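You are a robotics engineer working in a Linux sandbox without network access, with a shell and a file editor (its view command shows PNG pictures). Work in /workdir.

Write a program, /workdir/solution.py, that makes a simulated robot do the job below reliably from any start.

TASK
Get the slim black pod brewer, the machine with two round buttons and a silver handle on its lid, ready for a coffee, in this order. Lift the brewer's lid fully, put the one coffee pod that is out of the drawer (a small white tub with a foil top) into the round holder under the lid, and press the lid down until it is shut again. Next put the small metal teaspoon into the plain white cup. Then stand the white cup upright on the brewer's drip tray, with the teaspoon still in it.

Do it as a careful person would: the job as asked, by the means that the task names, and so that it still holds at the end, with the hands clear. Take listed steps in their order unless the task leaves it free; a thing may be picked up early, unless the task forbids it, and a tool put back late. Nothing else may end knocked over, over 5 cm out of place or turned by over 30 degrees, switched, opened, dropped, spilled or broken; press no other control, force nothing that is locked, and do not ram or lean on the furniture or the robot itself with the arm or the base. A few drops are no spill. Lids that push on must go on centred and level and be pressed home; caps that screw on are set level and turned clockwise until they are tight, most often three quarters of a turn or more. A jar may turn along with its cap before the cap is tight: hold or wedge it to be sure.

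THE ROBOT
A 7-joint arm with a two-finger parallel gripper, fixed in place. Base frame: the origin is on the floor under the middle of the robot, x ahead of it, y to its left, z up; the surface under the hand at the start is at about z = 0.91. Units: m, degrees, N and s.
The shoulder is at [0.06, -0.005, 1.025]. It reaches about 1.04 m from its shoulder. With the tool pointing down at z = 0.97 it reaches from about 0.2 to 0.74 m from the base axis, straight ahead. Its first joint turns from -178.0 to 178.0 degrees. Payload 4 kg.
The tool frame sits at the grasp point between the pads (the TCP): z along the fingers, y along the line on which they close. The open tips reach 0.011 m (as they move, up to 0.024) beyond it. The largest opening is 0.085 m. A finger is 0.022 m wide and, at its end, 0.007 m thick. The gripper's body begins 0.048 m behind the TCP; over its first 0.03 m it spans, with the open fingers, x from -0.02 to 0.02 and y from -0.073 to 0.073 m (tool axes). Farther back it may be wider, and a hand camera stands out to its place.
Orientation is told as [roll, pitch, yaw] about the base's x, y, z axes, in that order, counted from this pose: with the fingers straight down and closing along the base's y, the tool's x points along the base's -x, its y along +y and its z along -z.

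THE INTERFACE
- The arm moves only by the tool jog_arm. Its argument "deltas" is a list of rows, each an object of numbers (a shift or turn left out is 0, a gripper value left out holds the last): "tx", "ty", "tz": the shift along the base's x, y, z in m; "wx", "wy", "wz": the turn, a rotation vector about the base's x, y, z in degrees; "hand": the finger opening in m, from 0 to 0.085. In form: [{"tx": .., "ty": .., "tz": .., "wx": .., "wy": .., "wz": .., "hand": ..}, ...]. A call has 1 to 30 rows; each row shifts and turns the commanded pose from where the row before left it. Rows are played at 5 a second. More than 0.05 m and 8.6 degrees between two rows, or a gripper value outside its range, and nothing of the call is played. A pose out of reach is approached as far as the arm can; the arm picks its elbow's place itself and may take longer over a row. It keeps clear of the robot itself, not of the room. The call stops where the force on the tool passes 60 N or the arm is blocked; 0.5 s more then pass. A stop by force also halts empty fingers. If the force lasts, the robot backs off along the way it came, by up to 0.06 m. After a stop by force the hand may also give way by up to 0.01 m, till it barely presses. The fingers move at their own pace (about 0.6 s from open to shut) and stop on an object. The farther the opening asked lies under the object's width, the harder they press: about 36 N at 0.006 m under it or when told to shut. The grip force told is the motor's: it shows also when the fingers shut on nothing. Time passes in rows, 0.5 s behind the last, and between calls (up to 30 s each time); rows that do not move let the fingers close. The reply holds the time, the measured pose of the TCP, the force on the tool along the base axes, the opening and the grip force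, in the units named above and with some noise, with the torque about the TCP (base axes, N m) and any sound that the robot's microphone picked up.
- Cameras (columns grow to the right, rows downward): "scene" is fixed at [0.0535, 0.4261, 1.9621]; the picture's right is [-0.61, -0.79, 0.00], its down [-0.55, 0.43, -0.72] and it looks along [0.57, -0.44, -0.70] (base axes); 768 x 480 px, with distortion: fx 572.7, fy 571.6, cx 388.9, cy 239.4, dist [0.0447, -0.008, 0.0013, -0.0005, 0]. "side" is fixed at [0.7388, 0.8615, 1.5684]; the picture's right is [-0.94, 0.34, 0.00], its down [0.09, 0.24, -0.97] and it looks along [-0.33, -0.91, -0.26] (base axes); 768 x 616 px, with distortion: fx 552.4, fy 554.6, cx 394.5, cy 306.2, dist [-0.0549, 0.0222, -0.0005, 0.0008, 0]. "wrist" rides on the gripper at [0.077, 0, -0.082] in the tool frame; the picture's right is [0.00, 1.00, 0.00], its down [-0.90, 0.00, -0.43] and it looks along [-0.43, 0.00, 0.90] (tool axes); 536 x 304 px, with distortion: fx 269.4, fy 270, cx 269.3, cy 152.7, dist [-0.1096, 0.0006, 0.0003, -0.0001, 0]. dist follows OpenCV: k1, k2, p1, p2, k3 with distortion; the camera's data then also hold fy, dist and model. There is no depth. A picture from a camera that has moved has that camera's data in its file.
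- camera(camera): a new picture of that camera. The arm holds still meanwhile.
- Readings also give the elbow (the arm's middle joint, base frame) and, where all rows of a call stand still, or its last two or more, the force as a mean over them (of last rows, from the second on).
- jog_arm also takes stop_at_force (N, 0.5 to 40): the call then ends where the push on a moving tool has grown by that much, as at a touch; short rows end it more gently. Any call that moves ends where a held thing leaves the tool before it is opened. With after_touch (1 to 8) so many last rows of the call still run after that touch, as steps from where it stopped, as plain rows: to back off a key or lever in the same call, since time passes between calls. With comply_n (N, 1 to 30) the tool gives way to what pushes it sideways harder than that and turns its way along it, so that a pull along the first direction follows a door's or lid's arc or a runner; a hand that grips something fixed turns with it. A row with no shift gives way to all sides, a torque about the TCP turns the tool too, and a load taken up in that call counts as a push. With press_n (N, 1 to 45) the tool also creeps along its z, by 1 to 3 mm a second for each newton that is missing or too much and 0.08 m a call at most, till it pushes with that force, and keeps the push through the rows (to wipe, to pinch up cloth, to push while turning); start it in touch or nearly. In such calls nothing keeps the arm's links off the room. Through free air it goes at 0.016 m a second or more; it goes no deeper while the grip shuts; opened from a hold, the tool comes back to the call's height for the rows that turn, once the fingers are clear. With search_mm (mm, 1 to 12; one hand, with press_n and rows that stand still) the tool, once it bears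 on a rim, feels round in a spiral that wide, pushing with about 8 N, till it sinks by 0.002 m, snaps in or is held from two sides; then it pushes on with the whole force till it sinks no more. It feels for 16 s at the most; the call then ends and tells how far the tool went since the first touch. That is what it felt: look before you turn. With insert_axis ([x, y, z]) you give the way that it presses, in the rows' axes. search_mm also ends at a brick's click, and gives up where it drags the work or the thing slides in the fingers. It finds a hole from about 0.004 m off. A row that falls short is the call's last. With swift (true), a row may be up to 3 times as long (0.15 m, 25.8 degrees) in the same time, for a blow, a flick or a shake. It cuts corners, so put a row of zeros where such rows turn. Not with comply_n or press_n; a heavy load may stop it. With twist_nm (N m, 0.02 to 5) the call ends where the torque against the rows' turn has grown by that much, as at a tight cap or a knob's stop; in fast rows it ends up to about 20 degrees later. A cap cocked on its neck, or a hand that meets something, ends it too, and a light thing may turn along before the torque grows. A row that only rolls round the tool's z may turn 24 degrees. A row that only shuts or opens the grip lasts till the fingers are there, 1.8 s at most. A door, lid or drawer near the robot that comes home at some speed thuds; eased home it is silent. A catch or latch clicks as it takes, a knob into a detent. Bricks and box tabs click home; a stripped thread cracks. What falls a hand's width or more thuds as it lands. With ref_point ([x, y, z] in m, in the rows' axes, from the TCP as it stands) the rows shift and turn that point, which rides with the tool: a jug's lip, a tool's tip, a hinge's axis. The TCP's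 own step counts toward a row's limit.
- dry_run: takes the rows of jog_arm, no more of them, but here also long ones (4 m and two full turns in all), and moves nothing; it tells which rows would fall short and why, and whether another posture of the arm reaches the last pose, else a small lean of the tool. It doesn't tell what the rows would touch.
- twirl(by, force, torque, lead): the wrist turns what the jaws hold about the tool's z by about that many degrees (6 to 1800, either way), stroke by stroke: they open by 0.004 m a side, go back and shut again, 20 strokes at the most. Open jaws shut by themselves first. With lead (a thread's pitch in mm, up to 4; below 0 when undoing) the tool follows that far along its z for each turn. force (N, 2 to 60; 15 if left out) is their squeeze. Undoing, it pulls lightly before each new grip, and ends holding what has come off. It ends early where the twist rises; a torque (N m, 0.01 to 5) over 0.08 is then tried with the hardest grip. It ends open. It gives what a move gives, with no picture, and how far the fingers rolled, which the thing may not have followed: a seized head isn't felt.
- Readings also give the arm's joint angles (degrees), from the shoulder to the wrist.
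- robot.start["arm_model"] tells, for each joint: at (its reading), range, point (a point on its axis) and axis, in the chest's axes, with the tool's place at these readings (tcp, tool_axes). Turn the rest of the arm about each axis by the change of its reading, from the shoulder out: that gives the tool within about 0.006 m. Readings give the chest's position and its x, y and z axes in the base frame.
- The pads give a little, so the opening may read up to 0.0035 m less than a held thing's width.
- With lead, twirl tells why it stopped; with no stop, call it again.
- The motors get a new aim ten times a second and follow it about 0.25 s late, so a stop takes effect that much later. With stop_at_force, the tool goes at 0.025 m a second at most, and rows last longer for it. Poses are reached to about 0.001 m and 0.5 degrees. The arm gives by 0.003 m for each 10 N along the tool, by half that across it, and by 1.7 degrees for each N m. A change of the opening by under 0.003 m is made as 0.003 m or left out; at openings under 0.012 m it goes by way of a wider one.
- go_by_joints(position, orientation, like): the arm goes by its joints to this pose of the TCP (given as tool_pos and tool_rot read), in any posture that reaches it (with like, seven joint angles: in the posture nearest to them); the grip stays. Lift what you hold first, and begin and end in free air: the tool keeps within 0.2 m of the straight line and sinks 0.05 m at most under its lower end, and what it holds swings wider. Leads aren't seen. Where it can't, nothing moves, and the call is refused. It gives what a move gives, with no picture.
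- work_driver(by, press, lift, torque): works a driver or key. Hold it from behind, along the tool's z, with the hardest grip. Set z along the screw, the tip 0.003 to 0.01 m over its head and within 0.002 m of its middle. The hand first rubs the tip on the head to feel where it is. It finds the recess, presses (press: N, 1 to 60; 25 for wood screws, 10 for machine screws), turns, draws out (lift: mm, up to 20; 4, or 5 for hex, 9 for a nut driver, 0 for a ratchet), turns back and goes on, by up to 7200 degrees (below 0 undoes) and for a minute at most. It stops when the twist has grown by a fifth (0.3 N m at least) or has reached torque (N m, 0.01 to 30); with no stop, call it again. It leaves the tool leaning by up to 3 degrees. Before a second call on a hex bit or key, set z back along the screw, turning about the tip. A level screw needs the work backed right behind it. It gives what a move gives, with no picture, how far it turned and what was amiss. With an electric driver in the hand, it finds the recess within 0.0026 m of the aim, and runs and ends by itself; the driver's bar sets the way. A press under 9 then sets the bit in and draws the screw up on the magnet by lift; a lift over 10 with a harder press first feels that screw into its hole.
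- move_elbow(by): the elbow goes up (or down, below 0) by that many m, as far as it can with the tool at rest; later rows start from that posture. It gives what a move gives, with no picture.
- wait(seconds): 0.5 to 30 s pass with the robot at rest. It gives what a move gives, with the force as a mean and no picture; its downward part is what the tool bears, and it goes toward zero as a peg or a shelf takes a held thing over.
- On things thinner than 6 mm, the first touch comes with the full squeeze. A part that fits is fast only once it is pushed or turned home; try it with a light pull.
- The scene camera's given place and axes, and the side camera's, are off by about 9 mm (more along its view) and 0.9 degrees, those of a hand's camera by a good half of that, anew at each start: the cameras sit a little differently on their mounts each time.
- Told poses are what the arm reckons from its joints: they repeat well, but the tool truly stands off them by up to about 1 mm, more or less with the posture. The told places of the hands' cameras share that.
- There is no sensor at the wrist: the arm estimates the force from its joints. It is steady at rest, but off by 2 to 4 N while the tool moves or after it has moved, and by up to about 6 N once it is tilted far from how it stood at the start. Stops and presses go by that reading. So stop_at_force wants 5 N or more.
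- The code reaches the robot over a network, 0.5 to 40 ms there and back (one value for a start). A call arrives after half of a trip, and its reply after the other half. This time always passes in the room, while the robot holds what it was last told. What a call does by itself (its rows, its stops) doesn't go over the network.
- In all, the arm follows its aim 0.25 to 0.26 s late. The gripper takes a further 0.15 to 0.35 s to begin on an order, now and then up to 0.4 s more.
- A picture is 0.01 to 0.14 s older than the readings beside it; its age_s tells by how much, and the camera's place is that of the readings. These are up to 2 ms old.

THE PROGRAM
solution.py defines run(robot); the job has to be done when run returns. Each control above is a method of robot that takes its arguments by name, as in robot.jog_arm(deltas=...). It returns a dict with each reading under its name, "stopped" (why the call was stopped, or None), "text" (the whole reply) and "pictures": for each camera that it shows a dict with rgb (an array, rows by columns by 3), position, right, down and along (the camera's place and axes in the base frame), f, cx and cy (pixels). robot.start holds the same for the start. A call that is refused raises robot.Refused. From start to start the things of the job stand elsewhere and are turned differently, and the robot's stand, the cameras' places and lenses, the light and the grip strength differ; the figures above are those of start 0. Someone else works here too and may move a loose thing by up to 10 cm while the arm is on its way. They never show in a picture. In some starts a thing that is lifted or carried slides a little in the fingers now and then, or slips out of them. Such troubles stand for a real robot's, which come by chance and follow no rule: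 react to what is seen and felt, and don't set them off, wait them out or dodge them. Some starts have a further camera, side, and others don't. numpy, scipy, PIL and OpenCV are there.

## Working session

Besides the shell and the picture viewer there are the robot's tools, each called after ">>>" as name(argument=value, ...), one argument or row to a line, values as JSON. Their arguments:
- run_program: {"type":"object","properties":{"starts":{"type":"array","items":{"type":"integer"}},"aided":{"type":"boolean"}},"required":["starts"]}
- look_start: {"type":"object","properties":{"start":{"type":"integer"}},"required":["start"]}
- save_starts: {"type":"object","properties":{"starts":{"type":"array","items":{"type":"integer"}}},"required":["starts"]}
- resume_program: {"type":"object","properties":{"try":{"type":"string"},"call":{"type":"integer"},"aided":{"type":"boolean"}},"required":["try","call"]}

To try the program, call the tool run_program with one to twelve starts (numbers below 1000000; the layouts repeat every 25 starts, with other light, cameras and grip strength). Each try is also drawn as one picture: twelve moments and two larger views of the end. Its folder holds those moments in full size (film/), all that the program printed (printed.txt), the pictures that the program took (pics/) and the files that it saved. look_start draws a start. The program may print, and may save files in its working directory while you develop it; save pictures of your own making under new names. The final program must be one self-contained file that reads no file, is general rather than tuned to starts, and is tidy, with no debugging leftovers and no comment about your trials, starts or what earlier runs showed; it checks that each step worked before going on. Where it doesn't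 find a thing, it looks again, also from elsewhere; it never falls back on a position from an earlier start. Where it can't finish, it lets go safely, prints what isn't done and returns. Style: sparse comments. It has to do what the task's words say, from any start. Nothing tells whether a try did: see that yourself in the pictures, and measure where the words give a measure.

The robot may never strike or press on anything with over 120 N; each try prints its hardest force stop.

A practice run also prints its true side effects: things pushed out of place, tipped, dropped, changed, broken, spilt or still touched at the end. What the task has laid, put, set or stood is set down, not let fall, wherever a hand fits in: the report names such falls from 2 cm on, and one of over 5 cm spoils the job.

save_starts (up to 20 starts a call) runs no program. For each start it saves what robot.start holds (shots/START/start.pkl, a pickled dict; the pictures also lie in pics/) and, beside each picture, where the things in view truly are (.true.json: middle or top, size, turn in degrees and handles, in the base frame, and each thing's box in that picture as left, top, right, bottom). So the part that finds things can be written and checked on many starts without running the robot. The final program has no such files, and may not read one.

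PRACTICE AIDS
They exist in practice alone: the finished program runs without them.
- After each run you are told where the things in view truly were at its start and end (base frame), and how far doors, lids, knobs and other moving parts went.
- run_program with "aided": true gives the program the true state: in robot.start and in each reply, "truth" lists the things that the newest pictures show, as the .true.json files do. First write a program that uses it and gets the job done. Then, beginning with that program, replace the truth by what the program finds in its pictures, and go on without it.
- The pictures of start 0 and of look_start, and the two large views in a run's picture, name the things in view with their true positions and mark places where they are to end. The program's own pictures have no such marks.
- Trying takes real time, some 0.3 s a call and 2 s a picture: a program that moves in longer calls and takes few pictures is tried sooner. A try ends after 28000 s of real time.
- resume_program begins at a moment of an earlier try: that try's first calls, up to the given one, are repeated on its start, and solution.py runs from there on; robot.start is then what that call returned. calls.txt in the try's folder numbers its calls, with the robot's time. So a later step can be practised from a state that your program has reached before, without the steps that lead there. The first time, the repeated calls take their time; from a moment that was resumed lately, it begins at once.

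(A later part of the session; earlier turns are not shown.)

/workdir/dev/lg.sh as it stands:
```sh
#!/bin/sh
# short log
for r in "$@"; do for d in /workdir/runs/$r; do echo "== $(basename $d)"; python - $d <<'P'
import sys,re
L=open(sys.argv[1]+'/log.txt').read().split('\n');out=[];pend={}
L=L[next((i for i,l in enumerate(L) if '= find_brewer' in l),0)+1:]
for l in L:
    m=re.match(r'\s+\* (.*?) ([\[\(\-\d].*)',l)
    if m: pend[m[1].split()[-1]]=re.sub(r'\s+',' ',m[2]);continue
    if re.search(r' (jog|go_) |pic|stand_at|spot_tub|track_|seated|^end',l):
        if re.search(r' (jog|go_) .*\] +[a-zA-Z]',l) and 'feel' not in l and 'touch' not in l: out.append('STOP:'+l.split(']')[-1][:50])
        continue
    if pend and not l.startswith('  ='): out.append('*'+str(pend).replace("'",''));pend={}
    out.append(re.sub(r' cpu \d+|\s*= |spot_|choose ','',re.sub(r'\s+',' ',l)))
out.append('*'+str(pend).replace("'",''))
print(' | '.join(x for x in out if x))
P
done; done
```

>>> run_program(
  starts=[1000,1026,1077,1100,1126,1177],
  aided=true,
)

```text
start 1000: the program ran to its end; ended at 127 s after 73 calls; force stops 0; side effects: none; picture: runs/020_start1000/film.png
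truly, at the start (base frame, m): brewer lid middle [0.642, 0.171, 1.272], turned to 0.0 degrees (shut 0.0, open 80.0); dark roast pod middle [0.615, 0.198, 1.043], turned 135.0 degrees; teaspoon middle [0.573, 0.049, 1.007], turned 135.0 degrees; coffee cup middle [0.481, 0.141, 1.053], turned 135.0 degrees; brewer's drip tray top [0.631, 0.182, 1.022], turned 135.0 degrees; dishwasher tablet middle [0.468, -0.154, 0.922], turned 135.0 degrees; dishwasher tablet middle [0.511, -0.197, 0.922], turned 135.0 degrees; dishwasher tablet middle [0.437, -0.185, 0.922], turned 135.0 degrees; tablet tray middle [0.474, -0.191, 0.922], turned 135.0 degrees; dishwasher tablet middle [0.479, -0.228, 0.922], turned 135.0 degrees; pod stand middle [0.606, 0.118, 0.962], turned -135.0 degrees; pod brewer middle [0.679, 0.134, 1.131], turned -135.0 degrees; blue tumbler middle [0.339, -0.339, 0.992], turned 135.0 degrees; brewer tank middle [0.734, 0.079, 1.25], turned -135.0 degrees; pod drawer middle [0.564, 0.161, 0.939], slid to 0.0 (shut 0.0, open 0.25); large cup button middle [0.614, 0.168, 1.286], slid to -0.0 (shut 0.0, open 0.002)
truly, at the end (base frame, m): brewer lid middle [0.642, 0.171, 1.272], turned to -0.0 degrees (shut 0.0, open 80.0); dark roast pod middle [0.615, 0.198, 1.043], turned 135.0 degrees; brewer top [0.633, 0.18, 1.207], turned -135.0 degrees; teaspoon middle [0.499, 0.136, 1.072], turned 75.0 degrees; coffee cup middle [0.481, 0.141, 1.053], turned 135.0 degrees; brewer's drip tray top [0.631, 0.182, 1.022], turned 135.0 degrees; large cup button middle [0.614, 0.168, 1.286], slid to -0.0 (shut 0.0, open 0.002); small cup button middle [0.645, 0.199, 1.286], slid to -0.0 (shut 0.0, open 0.002); pod brewer middle [0.679, 0.134, 1.131], turned -135.0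 degrees; pod drawer middle [0.564, 0.161, 0.939], slid to 0.0 (shut 0.0, open 0.25); pod stand middle [0.606, 0.118, 0.962], turned -135.0 degrees; brewer tank middle [0.734, 0.079, 1.25], turned -135.0 degrees; ice button middle [0.773, 0.337, 1.18], slid to -0.0 (shut 0.0, open 0.002); white cloth middle [0.502, 0.423, 0.921], its own corners [[0.477, 0.528, 0.921], [0.477, 0.527, 0.923], [0.586, 0.363, 0.923], [0.589, 0.364, 0.921]], 58% lying open; ice maker lid middle [0.846, 0.264, 1.241], turned to -0.0 degrees (shut 0.0, open 85.0); sealed water jug middle [0.684, 0.49, 1.047], turned -135.0 degrees
truly, parts that move: brewer lid turns from 0 (shut) to 80 (open) degrees: 0 at the start, 0 to 0 on the way, -0 at the end; pod drawer slides from 0 (shut) to 250 (open) mm: 0 at the start, 0 to 0 on the way, 0 at the end; large cup button slides from 0 (shut) to 2 (open) mm: -0 at the start, -0 to -0 on the way, -0 at the end; small cup button slides from 0 (shut) to 2 (open) mm: -0 at the start, -0 to -0 on the way, -0 at the end; ice button slides from 0 (shut) to 2 (open) mm: -0 at the start, -0 to -0 on the way, -0 at the end; ice maker lid turns from 0 (shut) to 85 (open) degrees: -0 at the start, -0 to -0 on the way, -0 at the end
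--- set up 40
[True]

start 1026: the program ran to its end; ended at 230 s after 138 calls; force stops 0; side effects: none; picture: runs/020_start1026/film.png
truly, at the start (base frame, m): brewer lid middle [0.571, 0.1, 1.272], turned to 0.0 degrees (shut 0.0, open 80.0); dark roast pod middle [0.544, 0.127, 1.043], turned 135.0 degrees; teaspoon middle [0.502, -0.021, 1.007], turned 135.0 degrees; coffee cup middle [0.41, 0.071, 1.053], turned 135.0 degrees; brewer's drip tray top [0.56, 0.112, 1.022], turned 135.0 degrees; pod brewer middle [0.608, 0.064, 1.131], turned -135.0 degrees; dishwasher tablet middle [0.397, -0.225, 0.922], turned 135.0 degrees; pod stand middle [0.536, 0.048, 0.962], turned -135.0 degrees; dishwasher tablet middle [0.44, -0.267, 0.922], turned 135.0 degrees; tablet tray middle [0.403, -0.262, 0.922], turned 135.0 degrees; brewer tank middle [0.663, 0.008, 1.25], turned -135.0 degrees; dishwasher tablet middle [0.366, -0.256, 0.922], turned 135.0 degrees; dishwasher tablet middle [0.409, -0.298, 0.922], turned 135.0 degrees; large cup button middle [0.543, 0.098, 1.286], slid to -0.0 (shut 0.0, open 0.002); pod drawer middle [0.493, 0.09, 0.939], slid to 0.0 (shut 0.0, open 0.25); coffee pod box middle [0.727, -0.122, 1.332], turned -135.0 degrees
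truly, at the end (base frame, m): brewer lid middle [0.571, 0.1, 1.272], turned to -0.0 degrees (shut 0.0, open 80.0); dark roast pod middle [0.544, 0.127, 1.043], turned 135.0 degrees; brewer top [0.562, 0.11, 1.207], turned -135.0 degrees; teaspoon middle [0.418, 0.077, 1.069], turned 169.0 degrees; coffee cup middle [0.41, 0.065, 1.053], turned 139.0 degrees; brewer's drip tray top [0.56, 0.112, 1.022], turned 135.0 degrees; large cup button middle [0.543, 0.098, 1.286], slid to -0.0 (shut 0.0, open 0.002); small cup button middle [0.574, 0.129, 1.286], slid to -0.0 (shut 0.0, open 0.002); pod brewer middle [0.608, 0.064, 1.131], turned -135.0 degrees; pod drawer middle [0.493, 0.09, 0.939], slid to 0.0 (shut 0.0, open 0.25); pod stand middle [0.536, 0.048, 0.962], turned -135.0 degrees; brewer tank middle [0.663, 0.008, 1.25], turned -135.0 degrees; ice button middle [0.702, 0.267, 1.18], slid to -0.0 (shut 0.0, open 0.002); white cloth middle [0.431, 0.353, 0.921], its own corners [[0.406, 0.457, 0.921], [0.406, 0.456, 0.923], [0.516, 0.292, 0.923], [0.518, 0.293, 0.921]], 58% lying open; ice maker lid middle [0.776, 0.193, 1.241], turned to -0.0 degrees (shut 0.0, open 85.0); sealed water jug middle [0.613, 0.419, 1.047], turned -135.0 degrees
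truly, parts that move: brewer lid turns from 0 (shut) to 80 (open) degrees: 0 at the start, 0 to 0 on the way, -0 at the end; large cup button slides from 0 (shut) to 2 (open) mm: -0 at the start, -0 to -0 on the way, -0 at the end; pod drawer slides from 0 (shut) to 250 (open) mm: 0 at the start, 0 to 0 on the way, 0 at the end; small cup button slides from 0 (shut) to 2 (open) mm: -0 at the start, -0 to -0 on the way, -0 at the end; ice button slides from 0 (shut) to 2 (open) mm: -0 at the start, -0 to -0 on the way, -0 at the end; ice maker lid turns from 0 (shut) to 85 (open) degrees: -0 at the start, -0 to -0 on the way, -0 at the end
--- set up 41
put spoon: it does not keep still
[True]

start 1077: the program ran to its end; ended at 130 s after 78 calls; force stops 0; side effects: none; picture: runs/020_start1077/film.png
truly, at the start (base frame, m): brewer lid middle [0.483, 0.425, 1.272], turned to 0.0 degrees (shut 0.0, open 80.0); dark roast pod middle [0.445, 0.425, 1.043], turned -180.0 degrees; teaspoon middle [0.52, 0.29, 1.007], turned -180.0 degrees; coffee cup middle [0.39, 0.29, 1.053], turned 180.0 degrees; brewer's drip tray top [0.467, 0.425, 1.022], turned 180.0 degrees; dishwasher tablet middle [0.59, 0.072, 0.922], turned -180.0 degrees; dishwasher tablet middle [0.59, 0.028, 0.922], turned -180.0 degrees; tablet tray middle [0.62, 0.05, 0.922], turned -180.0 degrees; dishwasher tablet middle [0.65, 0.072, 0.922], turned -180.0 degrees; dishwasher tablet middle [0.65, 0.028, 0.922], turned -180.0 degrees; decaf pod middle [0.37, 0.292, 0.95], turned -100.0 degrees; blue tumbler middle [0.629, -0.15, 0.992], turned 180.0 degrees; pod stand middle [0.495, 0.363, 0.962], turned -90.0 degrees; pod drawer middle [0.435, 0.362, 0.939], slid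 to 0.0 (shut 0.0, open 0.25); pod brewer middle [0.535, 0.425, 1.131], turned -90.0 degrees; hazelnut pod middle [0.37, 0.362, 0.95], turned -140.0 degrees
truly, at the end (base frame, m): brewer lid middle [0.483, 0.425, 1.272], turned to -0.0 degrees (shut 0.0, open 80.0); dark roast pod middle [0.445, 0.425, 1.043], turned -180.0 degrees; brewer top [0.47, 0.425, 1.207], turned -90.0 degrees; teaspoon middle [0.387, 0.309, 1.072], turned -180.0 degrees; coffee cup middle [0.39, 0.29, 1.053], turned -180.0 degrees; brewer's drip tray top [0.467, 0.425, 1.022], turned -180.0 degrees; large cup button middle [0.465, 0.403, 1.286], slid to -0.0 (shut 0.0, open 0.002); small cup button middle [0.465, 0.447, 1.286], slid to -0.0 (shut 0.0, open 0.002); decaf pod middle [0.37, 0.292, 0.95], turned -100.0 degrees; hazelnut pod middle [0.37, 0.362, 0.95], turned -140.0 degrees; pod brewer middle [0.535, 0.425, 1.131], turned -90.0 degrees; pod drawer middle [0.435, 0.362, 0.939], slid to 0.0 (shut 0.0, open 0.25); pod stand middle [0.495, 0.363, 0.962], turned -90.0 degrees; brewer tank middle [0.613, 0.425, 1.25], turned -90.0 degrees; ice button middle [0.458, 0.635, 1.18], slid to -0.0 (shut 0.0, open 0.002); white cloth middle [0.205, 0.504, 0.921], its own corners [[0.114, 0.56, 0.921], [0.115, 0.559, 0.923], [0.308, 0.522, 0.923], [0.309, 0.523, 0.921]], 58% lying open
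truly, parts that move: brewer lid turns from 0 (shut) to 80 (open) degrees: 0 at the start, 0 to 0 on the way, -0 at the end; pod drawer slides from 0 (shut) to 250 (open) mm: 0 at the start, 0 to 0 on the way, 0 at the end; large cup button slides from 0 (shut) to 2 (open) mm: -0 at the start, -0 to -0 on the way, -0 at the end; small cup button slides from 0 (shut) to 2 (open) mm: -0 at the start, -0 to -0 on the way, -0 at the end; ice button slides from 0 (shut) to 2 (open) mm: -0 at the start, -0 to -0 on the way, -0 at the end; ice maker lid turns from 0 (shut) to 85 (open) degrees: -0 at the start, -0 to -0 on the way, -0 at the end
--- set up 43
[True]

start 1100: the program ran to its end; ended at 112 s after 72 calls; force stops 0; side effects: none; picture: runs/020_start1100/film.png
truly, at the start (base frame, m): brewer lid middle [0.642, 0.171, 1.272], turned to 0.0 degrees (shut 0.0, open 80.0); dark roast pod middle [0.615, 0.198, 1.043], turned 135.0 degrees; teaspoon middle [0.573, 0.049, 1.007], turned 135.0 degrees; coffee cup middle [0.481, 0.141, 1.053], turned 135.0 degrees; brewer's drip tray top [0.631, 0.182, 1.022], turned 135.0 degrees; dishwasher tablet middle [0.468, -0.154, 0.922], turned 135.0 degrees; dishwasher tablet middle [0.511, -0.197, 0.922], turned 135.0 degrees; dishwasher tablet middle [0.437, -0.185, 0.922], turned 135.0 degrees; tablet tray middle [0.474, -0.191, 0.922], turned 135.0 degrees; dishwasher tablet middle [0.479, -0.228, 0.922], turned 135.0 degrees; pod stand middle [0.606, 0.118, 0.962], turned -135.0 degrees; pod brewer middle [0.679, 0.134, 1.131], turned -135.0 degrees; decaf pod middle [0.468, 0.157, 0.95], turned -145.0 degrees; blue tumbler middle [0.339, -0.339, 0.992], turned 135.0 degrees; brewer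 tank middle [0.734, 0.079, 1.25], turned -135.0 degrees; pod drawer middle [0.564, 0.161, 0.939], slid to 0.0 (shut 0.0, open 0.25)
truly, at the end (base frame, m): brewer lid middle [0.642, 0.171, 1.272], turned to -0.0 degrees (shut 0.0, open 80.0); dark roast pod middle [0.615, 0.198, 1.043], turned 135.0 degrees; teaspoon middle [0.485, 0.159, 1.072], turned 170.0 degrees; coffee cup middle [0.481, 0.141, 1.053], turned 135.0 degrees; brewer's drip tray top [0.631, 0.182, 1.022], turned 135.0 degrees; large cup button middle [0.614, 0.168, 1.286], slid to -0.0 (shut 0.0, open 0.002); small cup button middle [0.645, 0.199, 1.286], slid to -0.0 (shut 0.0, open 0.002); decaf pod middle [0.468, 0.157, 0.95], turned -145.0 degrees; hazelnut pod middle [0.518, 0.206, 0.95], turned 175.0 degrees; pod brewer middle [0.679, 0.134, 1.131], turned -135.0 degrees; pod drawer middle [0.564, 0.161, 0.939], slid to 0.0 (shut 0.0, open 0.25); pod stand middle [0.606, 0.118, 0.962], turned -135.0 degrees; brewer tank middle [0.734, 0.079, 1.25], turned -135.0 degrees; ice button middle [0.773, 0.337, 1.18], slid to -0.0 (shut 0.0, open 0.002); white cloth middle [0.502, 0.423, 0.921], its own corners [[0.477, 0.528, 0.921], [0.477, 0.527, 0.923], [0.586, 0.363, 0.923], [0.589, 0.364, 0.921]], 58% lying open; ice maker lid middle [0.846, 0.264, 1.241], turned to -0.0 degrees (shut 0.0, open 85.0)
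truly, parts that move: brewer lid turns from 0 (shut) to 80 (open) degrees: 0 at the start, 0 to 0 on the way, -0 at the end; pod drawer slides from 0 (shut) to 250 (open) mm: 0 at the start, 0 to 0 on the way, 0 at the end; large cup button slides from 0 (shut) to 2 (open) mm: -0 at the start, -0 to -0 on the way, -0 at the end; small cup button slides from 0 (shut) to 2 (open) mm: -0 at the start, -0 to -0 on the way, -0 at the end; ice button slides from 0 (shut) to 2 (open) mm: -0 at the start, -0 to -0 on the way, -0 at the end; ice maker lid turns from 0 (shut) to 85 (open) degrees: -0 at the start, -0 to -0 on the way, -0 at the end
--- set up 44
[True]

start 1126: the program ran to its end; ended at 281 s after 167 calls; force stops 0; side effects: none; picture: runs/020_start1126/film.png
truly, at the start (base frame, m): brewer lid middle [0.571, 0.1, 1.272], turned to 0.0 degrees (shut 0.0, open 80.0); dark roast pod middle [0.544, 0.127, 1.043], turned 135.0 degrees; teaspoon middle [0.502, -0.021, 1.007], turned 135.0 degrees; coffee cup middle [0.41, 0.071, 1.053], turned 135.0 degrees; brewer's drip tray top [0.56, 0.112, 1.022], turned 135.0 degrees; pod brewer middle [0.608, 0.064, 1.131], turned -135.0 degrees; dishwasher tablet middle [0.397, -0.225, 0.922], turned 135.0 degrees; pod stand middle [0.536, 0.048, 0.962], turned -135.0 degrees; dishwasher tablet middle [0.44, -0.267, 0.922], turned 135.0 degrees; tablet tray middle [0.403, -0.262, 0.922], turned 135.0 degrees; brewer tank middle [0.663, 0.008, 1.25], turned -135.0 degrees; dishwasher tablet middle [0.366, -0.256, 0.922], turned 135.0 degrees; dishwasher tablet middle [0.409, -0.298, 0.922], turned 135.0 degrees; large cup button middle [0.543, 0.098, 1.286], slid to -0.0 (shut 0.0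, open 0.002); pod drawer middle [0.493, 0.09, 0.939], slid to 0.0 (shut 0.0, open 0.25); coffee pod box middle [0.727, -0.122, 1.332], turned -135.0 degrees
truly, at the end (base frame, m): brewer lid middle [0.571, 0.1, 1.272], turned to -0.0 degrees (shut 0.0, open 80.0); dark roast pod middle [0.544, 0.127, 1.043], turned 135.0 degrees; brewer top [0.562, 0.11, 1.207], turned -135.0 degrees; teaspoon middle [0.412, 0.092, 1.072], turned 172.0 degrees; coffee cup middle [0.409, 0.073, 1.053], turned 152.0 degrees; brewer's drip tray top [0.56, 0.112, 1.022], turned 135.0 degrees; large cup button middle [0.543, 0.098, 1.286], slid to -0.0 (shut 0.0, open 0.002); small cup button middle [0.574, 0.129, 1.286], slid to -0.0 (shut 0.0, open 0.002); pod brewer middle [0.608, 0.064, 1.131], turned -135.0 degrees; pod drawer middle [0.493, 0.09, 0.939], slid to 0.0 (shut 0.0, open 0.25); pod stand middle [0.536, 0.048, 0.962], turned -135.0 degrees; brewer tank middle [0.663, 0.008, 1.25], turned -135.0 degrees; ice button middle [0.702, 0.267, 1.18], slid to -0.0 (shut 0.0, open 0.002); white cloth middle [0.431, 0.353, 0.921], its own corners [[0.406, 0.457, 0.921], [0.406, 0.456, 0.923], [0.516, 0.292, 0.923], [0.518, 0.293, 0.921]], 58% lying open; ice maker lid middle [0.776, 0.193, 1.241], turned to -0.0 degrees (shut 0.0, open 85.0); sealed water jug middle [0.613, 0.419, 1.047], turned -135.0 degrees
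truly, parts that move: brewer lid turns from 0 (shut) to 80 (open) degrees: 0 at the start, 0 to 0 on the way, -0 at the end; large cup button slides from 0 (shut) to 2 (open) mm: -0 at the start, -0 to -0 on the way, -0 at the end; pod drawer slides from 0 (shut) to 250 (open) mm: 0 at the start, 0 to 0 on the way, 0 at the end; small cup button slides from 0 (shut) to 2 (open) mm: -0 at the start, -0 to -0 on the way, -0 at the end; ice button slides from 0 (shut) to 2 (open) mm: -0 at the start, -0 to -0 on the way, -0 at the end; ice maker lid turns from 0 (shut) to 85 (open) degrees: -0 at the start, -0 to -0 on the way, -0 at the end
--- set up 45
[True]

start 1177: the program crashed; ended at 40 s after 28 calls; force stops 0; side effects: none; picture: runs/020_start1177/film.png
truly, at the start (base frame, m): brewer lid middle [0.483, 0.425, 1.272], turned to 0.0 degrees (shut 0.0, open 80.0); dark roast pod middle [0.445, 0.425, 1.043], turned -180.0 degrees; teaspoon middle [0.52, 0.29, 1.007], turned -180.0 degrees; coffee cup middle [0.39, 0.29, 1.053], turned 180.0 degrees; brewer's drip tray top [0.467, 0.425, 1.022], turned 180.0 degrees; dishwasher tablet middle [0.59, 0.072, 0.922], turned -180.0 degrees; dishwasher tablet middle [0.59, 0.028, 0.922], turned -180.0 degrees; tablet tray middle [0.62, 0.05, 0.922], turned -180.0 degrees; dishwasher tablet middle [0.65, 0.072, 0.922], turned -180.0 degrees; dishwasher tablet middle [0.65, 0.028, 0.922], turned -180.0 degrees; blue tumbler middle [0.629, -0.15, 0.992], turned 180.0 degrees; pod stand middle [0.495, 0.363, 0.962], turned -90.0 degrees; pod drawer middle [0.435, 0.362, 0.939], slid to 0.0 (shut 0.0, open 0.25); pod brewer middle [0.535, 0.425, 1.131], turned -90.0 degrees; large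 cup button middle [0.465, 0.403, 1.286], slid to -0.0 (shut 0.0, open 0.002); brewer tank middle [0.613, 0.425, 1.25], turned -90.0 degrees
truly, at the end (base frame, m): brewer lid middle [0.483, 0.425, 1.272], turned to 0.0 degrees (shut 0.0, open 80.0); dark roast pod middle [0.445, 0.425, 1.043], turned -180.0 degrees; brewer top [0.47, 0.425, 1.207], turned -90.0 degrees; teaspoon middle [0.52, 0.29, 1.007], turned -180.0 degrees; coffee cup middle [0.39, 0.29, 1.053], turned 180.0 degrees; brewer's drip tray top [0.467, 0.425, 1.022], turned 180.0 degrees; large cup button middle [0.465, 0.403, 1.286], slid to -0.0 (shut 0.0, open 0.002); small cup button middle [0.465, 0.447, 1.286], slid to -0.0 (shut 0.0, open 0.002); pod brewer middle [0.535, 0.425, 1.131], turned -90.0 degrees; pod stand middle [0.495, 0.363, 0.962], turned -90.0 degrees; brewer tank middle [0.613, 0.425, 1.25], turned -90.0 degrees; pod drawer middle [0.435, 0.362, 0.939], slid to 0.0 (shut 0.0, open 0.25); coffee pod box middle [0.75, 0.378, 1.332], turned -90.0 degrees; ice button middle [0.458, 0.635, 1.18], slid to -0.0 (shut 0.0, open 0.002); dishwasher tablet middle [0.59, 0.072, 0.922], turned -180.0 degrees; ice maker lid middle [0.562, 0.635, 1.241], turned to -0.0 degrees (shut 0.0, open 85.0)
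truly, parts that move: brewer lid turns from 0 (shut) to 80 (open) degrees: 0 at the start, 0 to 0 on the way, 0 at the end; pod drawer slides from 0 (shut) to 250 (open) mm: 0 at the start, 0 to 0 on the way, 0 at the end; large cup button slides from 0 (shut) to 2 (open) mm: -0 at the start, -0 to -0 on the way, -0 at the end; small cup button slides from 0 (shut) to 2 (open) mm: -0 at the start, -0 to -0 on the way, -0 at the end; ice button slides from 0 (shut) to 2 (open) mm: -0 at the start, -0 to -0 on the way, -0 at the end; ice maker lid turns from 0 (shut) to 85 (open) degrees: -0 at the start, -0 to -0 on the way, -0 at the end
Traceback (most recent call last):
  File "solution.py", line 1392, in run
    try: G.get('hook', lambda job: None)(job); job.work()
         ~~~~~~~~~~~~~~~~~~~~~~~~~~~~~~~^^^^^
  File "solution.py", line 1438, in hook
    C[k][0](); print('--- set up', k); job.cup = None if k < 63 else job.cup
    ~~~~~~~^^
  File "solution.py", line 1430, in <lambda>
    47: (lambda: spoon_to(-.066, .142, 90), SP[:1]),
                 ~~~~~~~~^^^^^^^^^^^^^^^^^
  File "solution.py", line 1408, in spoon_to
    job.set_down(job.take(job.find_spoon(), plans, job.cup_solids), .01)
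                 ~~~~~~~~^^^^^^^^^^^^^^^^^^^^^^^^^^^^^^^^^^^^^^^^^
  File "solution.py", line 1140, in take
    plan = self.choose(grasps, plans_for, self.fixtures() + others())
  File "solution.py", line 1383, in g
    try: r = f(*a, **k)
             ~^^^^^^^^^
  File "solution.py", line 1132, in choose
    raise HemmedIn("the hand cannot get at it")
<run_path>.HemmedIn: the hand cannot get at it
```

```bash
cd /workdir && dev/lg.sh '020_*'
```

```text
== 020_start1000
STOP:   | STOP:   | STOP:   | STOP:   | STOP:   | spoon 0.986 spoon([0.015 0.135 0.002] 3) | plan(0.09 az 93 pitch 62) | STOP:   | STOP:   | spoon 0.436 spoon([0.014 0.136 0.002] 0) | STOP:   | STOP:   | STOP:   | STOP:   | STOP:   | STOP:   | *{teaspoon: [-0.081 0.132 0.002] -20 0} | put_spoon | STOP:   | STOP:   | STOP:   | STOP:   | STOP:   | STOP:   | STOP:   | STOP:   | STOP:   | spoon 0.948 spoon([-0.083 0.132 0.002] -18) | plan(0.89 az 52 pitch 62) | STOP:   | STOP:   | STOP:   | STOP:   | STOP:   | STOP:   | spoon 0.99 spoon([-0.081 0.133 0.002] -18) | STOP:   | STOP:   | STOP:   | STOP:   | STOP:   | STOP:   | STOP:   | *{teaspoon: [0.129 0.126 0.067] -60 66} | spoon_is_in | STOP:   | STOP:   | STOP:   | STOP:   | STOP:   | STOP:   | STOP:   | STOP:   | STOP:   | STOP:   | cup_contents 0.0488 | spoon_is_in True | *{}
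== 020_start1026
STOP:   | STOP:   | STOP:   | STOP:   | STOP:   | STOP:   | STOP:   | STOP:   | STOP:   | STOP:   | STOP:   | spoon 0.976 spoon([0.014 0.139 0.003] 4) | plan(0.09 az 94 pitch 62) | STOP:   | STOP:   | STOP:   | spoon 0.626 spoon([0.017 0.131 0.003] 0) | plan(0.09 az 90 pitch 62) | STOP:   | spoon 0.513 spoon([0.017 0.137 0.003] 0) | plan(0.09 az 90 pitch 62) | STOP:   | spoon 0.616 spoon([0.017 0.132 0.003] 0) | STOP:   | STOP:   | STOP:   | STOP:   | STOP:   | STOP:   | *{teaspoon: [-0.051 0.148 0.002] 1 0} | put_spoon | STOP:   | STOP:   | STOP:   | STOP:   | STOP:   | STOP:   | STOP:   | STOP:   | STOP:   | STOP:   | STOP:   | STOP:   | STOP:   | spoon 0.952 spoon([-0.053 0.149 0.003] 4) | plan(0.30 az 94 pitch 62) | STOP:   | STOP:   | STOP:   | STOP:   | spoon 0.856 spoon([-0.086 0.227 0.003] -267) | plan(0.47 az 3 pitch 78) | STOP:   | STOP:   | STOP:   | STOP:   | spoon 0.951 spoon([-0.048 0.17 0.003] -4) | plan(0.07 az 86 pitch 71) | STOP:   | STOP:   | STOP:   | spoon 0.717 spoon([-0.06 0.201 0.003] 13) | plan(0.60 az 83 pitch 71) | STOP:   | STOP:   | spoon 0.729 spoon([-0.049 0.147 0.003] 4) | plan(0.30 az 94 pitch 62) | STOP:   | STOP:   | STOP:   | spoon 0.767 spoon([-0.089 0.226 0.003] -266) |  !! put_spoon Failed('it does not keep still') | spoon_is_in | STOP:   | STOP:   | STOP:   | STOP:   | STOP:   | STOP:   | STOP:   | cup_contents 0.00106 | STOP:   | cup_contents 0.000796 | spoon_is_in False | put_spoon | STOP:   | STOP:   | STOP:   | STOP:   | STOP:   | spoon 0.984 spoon([-0.053 0.149 0.003] 4) | plan(0.30 az 94 pitch 62) | STOP:   | STOP:   | STOP:   | STOP:   | spoon 0.857 spoon([-0.086 0.227 0.003] -267) | plan(0.47 az 3 pitch 78) | STOP:   | STOP:   | STOP:   | STOP:   | spoon 0.948 spoon([-0.048 0.17 0.003] -4) | plan(0.07 az 86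 pitch 71) | STOP:   | STOP:   | STOP:   | spoon 0.728 spoon([-0.06 0.2 0.003] 14) | plan(0.60 az 84 pitch 71) | STOP:   | STOP:   | spoon 0.674 spoon([-0.061 0.205 0.003] 12) | STOP:   | STOP:   | STOP:   | STOP:   | STOP:   | STOP:   | STOP:   | *{teaspoon: [0.144 0.125 0.064] 34 61, cup: [0.141 0.139 0.048] 4 0} | spoon_is_in | STOP:   | STOP:   | STOP:   | STOP:   | STOP:   | STOP:   | STOP:   | STOP:   | cup_contents 0.0291 | spoon_is_in True | *{}
== 020_start1077
STOP:   | STOP:   | STOP:   | STOP:   | STOP:   | STOP:   | STOP:   | spoon 0.992 spoon([0.014 0.136 0.001] 4) | plan(0.09 az 94 pitch 71) | STOP:   | STOP:   | STOP:   | spoon 0.793 spoon([0.017 0.135 0.001] 0) | STOP:   | STOP:   | STOP:   | STOP:   | STOP:   | STOP:   | STOP:   | *{cup: [0.145 0.135 0.048] 0 0, teaspoon: [0.016 0.137 0.002] 13 0} | put_spoon | STOP:   | STOP:   | STOP:   | STOP:   | STOP:   | STOP:   | STOP:   | STOP:   | STOP:   | spoon 0.987 spoon([0.014 0.139 0.001] 16) | plan(0.09 az 106 pitch 71) | STOP:   | STOP:   | STOP:   | spoon 0.929 spoon([0.016 0.135 0.001] 13) | STOP:   | STOP:   | STOP:   | STOP:   | STOP:   | STOP:   | STOP:   | *{cup: [0.145 0.135 0.048] 0 0, teaspoon: [0.148 0.116 0.067] 0 67} | spoon_is_in | STOP:   | STOP:   | STOP:   | STOP:   | STOP:   | STOP:   | STOP:   | STOP:   | STOP:   | cup_contents 0.0501 | spoon_is_in True | *{}
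== 020_start1100
STOP:   | STOP:   | STOP:   | STOP:   | STOP:   | spoon 0.988 spoon([0.014 0.138 0.001] 3) | plan(0.07 az 93 pitch 71) | STOP:   | STOP:   | spoon 0.899 spoon([0.018 0.131 0.001] 1) | plan(0.30 az 91 pitch 62) | STOP:   | spoon 0.716 spoon([0.018 0.13 0.001] 1) | STOP:   | STOP:   | STOP:   | STOP:   | STOP:   | STOP:   | STOP:   | *{teaspoon: [0.017 0.143 0.002] 1 0} | put_spoon | STOP:   | STOP:   | STOP:   | STOP:   | STOP:   | STOP:   | STOP:   | STOP:   | STOP:   | spoon 0.984 spoon([0.017 0.148 0.001] 6) | plan(0.21 az 96 pitch 71) | STOP:   | STOP:   | spoon 0.918 spoon([0.019 0.141 0.001] 1) | plan(0.07 az 91 pitch 71) | STOP:   | spoon 0.701 spoon([0.019 0.139 0.001] 4) | STOP:   | STOP:   | STOP:   | STOP:   | STOP:   | STOP:   | STOP:   | *{teaspoon: [0.155 0.12 0.067] 35 66, cup: [0.145 0.135 0.048] 0 0} | spoon_is_in | STOP:   | STOP:   | STOP:   | STOP:   | STOP:   | STOP:   | STOP:   | STOP:   | STOP:   | cup_contents 0.0591 | spoon_is_in True | *{}
== 020_start1126
STOP:   | STOP:   | STOP:   | STOP:   | STOP:   | STOP:   | STOP:   | STOP:   | STOP:   | STOP:   | STOP:   | spoon 0.987 spoon([0.013 0.137 0.001] 3) | plan(0.07 az 93 pitch 71) | STOP:   | STOP:   | STOP:   | spoon 0.876 spoon([0.017 0.137 0.001] -2) | STOP:   | STOP:   | STOP:   | STOP:   | STOP:  thud | STOP:   | STOP:   | *{teaspoon: [0.093 0.154 0.002] 3 0} | put_spoon | STOP:   | STOP:   | STOP:   | STOP:   | STOP:   | STOP:   | STOP:   | STOP:   | STOP:   | STOP:   | STOP:   | STOP:   | STOP:   | spoon 0.873 spoon([0.09 0.153 0.001] 4) |  !! HemmedIn('the hand cannot get at it') | relay_spoon | STOP:   | STOP:   | spoon 0.894 spoon([0.09 0.153 0.001] 4) | plan(1.38 az 114 pitch 62) | STOP:   | STOP:   | STOP:   | spoon 0.949 spoon([0.094 0.148 0.001] 5) |  !! HemmedIn('the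 hand cannot get at it') | move_cup | plan(0.29 az -12 pitch 5) | STOP:   | STOP:   | STOP:   | STOP:   | STOP:   | STOP:   | STOP:   | STOP:   | STOP:   | STOP:   | STOP:   | STOP:   | STOP:   | STOP:   | STOP:   | STOP:   | STOP:   | STOP:   | STOP:   | STOP:   | STOP:   | STOP:   | STOP:   | spoon 0.997 spoon([0.092 0.153 0.001] 4) | plan(0.02 az 94 pitch 71) | STOP:   | STOP:   | STOP:   | STOP:   | spoon 0.981 spoon([0.093 0.149 0.001] 2) | STOP:   | STOP:   | STOP:   | STOP:   | STOP:   | STOP:   | STOP:   | STOP:   | STOP:   | STOP:   | STOP:   | STOP:   | STOP:   | STOP:   | *{cup: [0.167 0.01 0.048] 17 0, teaspoon: [0.013 0.14 0.002] -1 0} | move_cup | plan(0.29 az 5 pitch 14) | STOP:   | STOP:   | STOP:   | STOP:   | STOP:   | STOP:   | STOP:   | STOP:   | STOP:   | STOP:   | STOP:   | STOP:   | STOP:   | STOP:   | STOP:   | STOP:   | STOP:   | STOP:   | STOP:   | STOP:   | spoon 0.991 spoon([0.011 0.14 0.001] 2) | plan(0.07 az 92 pitch 71) | STOP:   | STOP:   | STOP:   | spoon 0.847 spoon([0.013 0.141 0.001] 0) | STOP:   | STOP:   | STOP:   | STOP:   | STOP:   | STOP:   | STOP:   | *{cup: [0.147 0.134 0.048] 17 0, teaspoon: [0.158 0.119 0.067] 37 67} | spoon_is_in | STOP:   | STOP:   | STOP:   | STOP:   | STOP:   | STOP:   | STOP:   | STOP:   | cup_contents 0.0668 | spoon_is_in True | *{}
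== 020_start1177
STOP:   | STOP:   | STOP:   | STOP:   | STOP:   | STOP:   | STOP:   | spoon 0.989 spoon([0.014 0.138 0.001] 5) |  !! HemmedIn('the hand cannot get at it') | *{}
```

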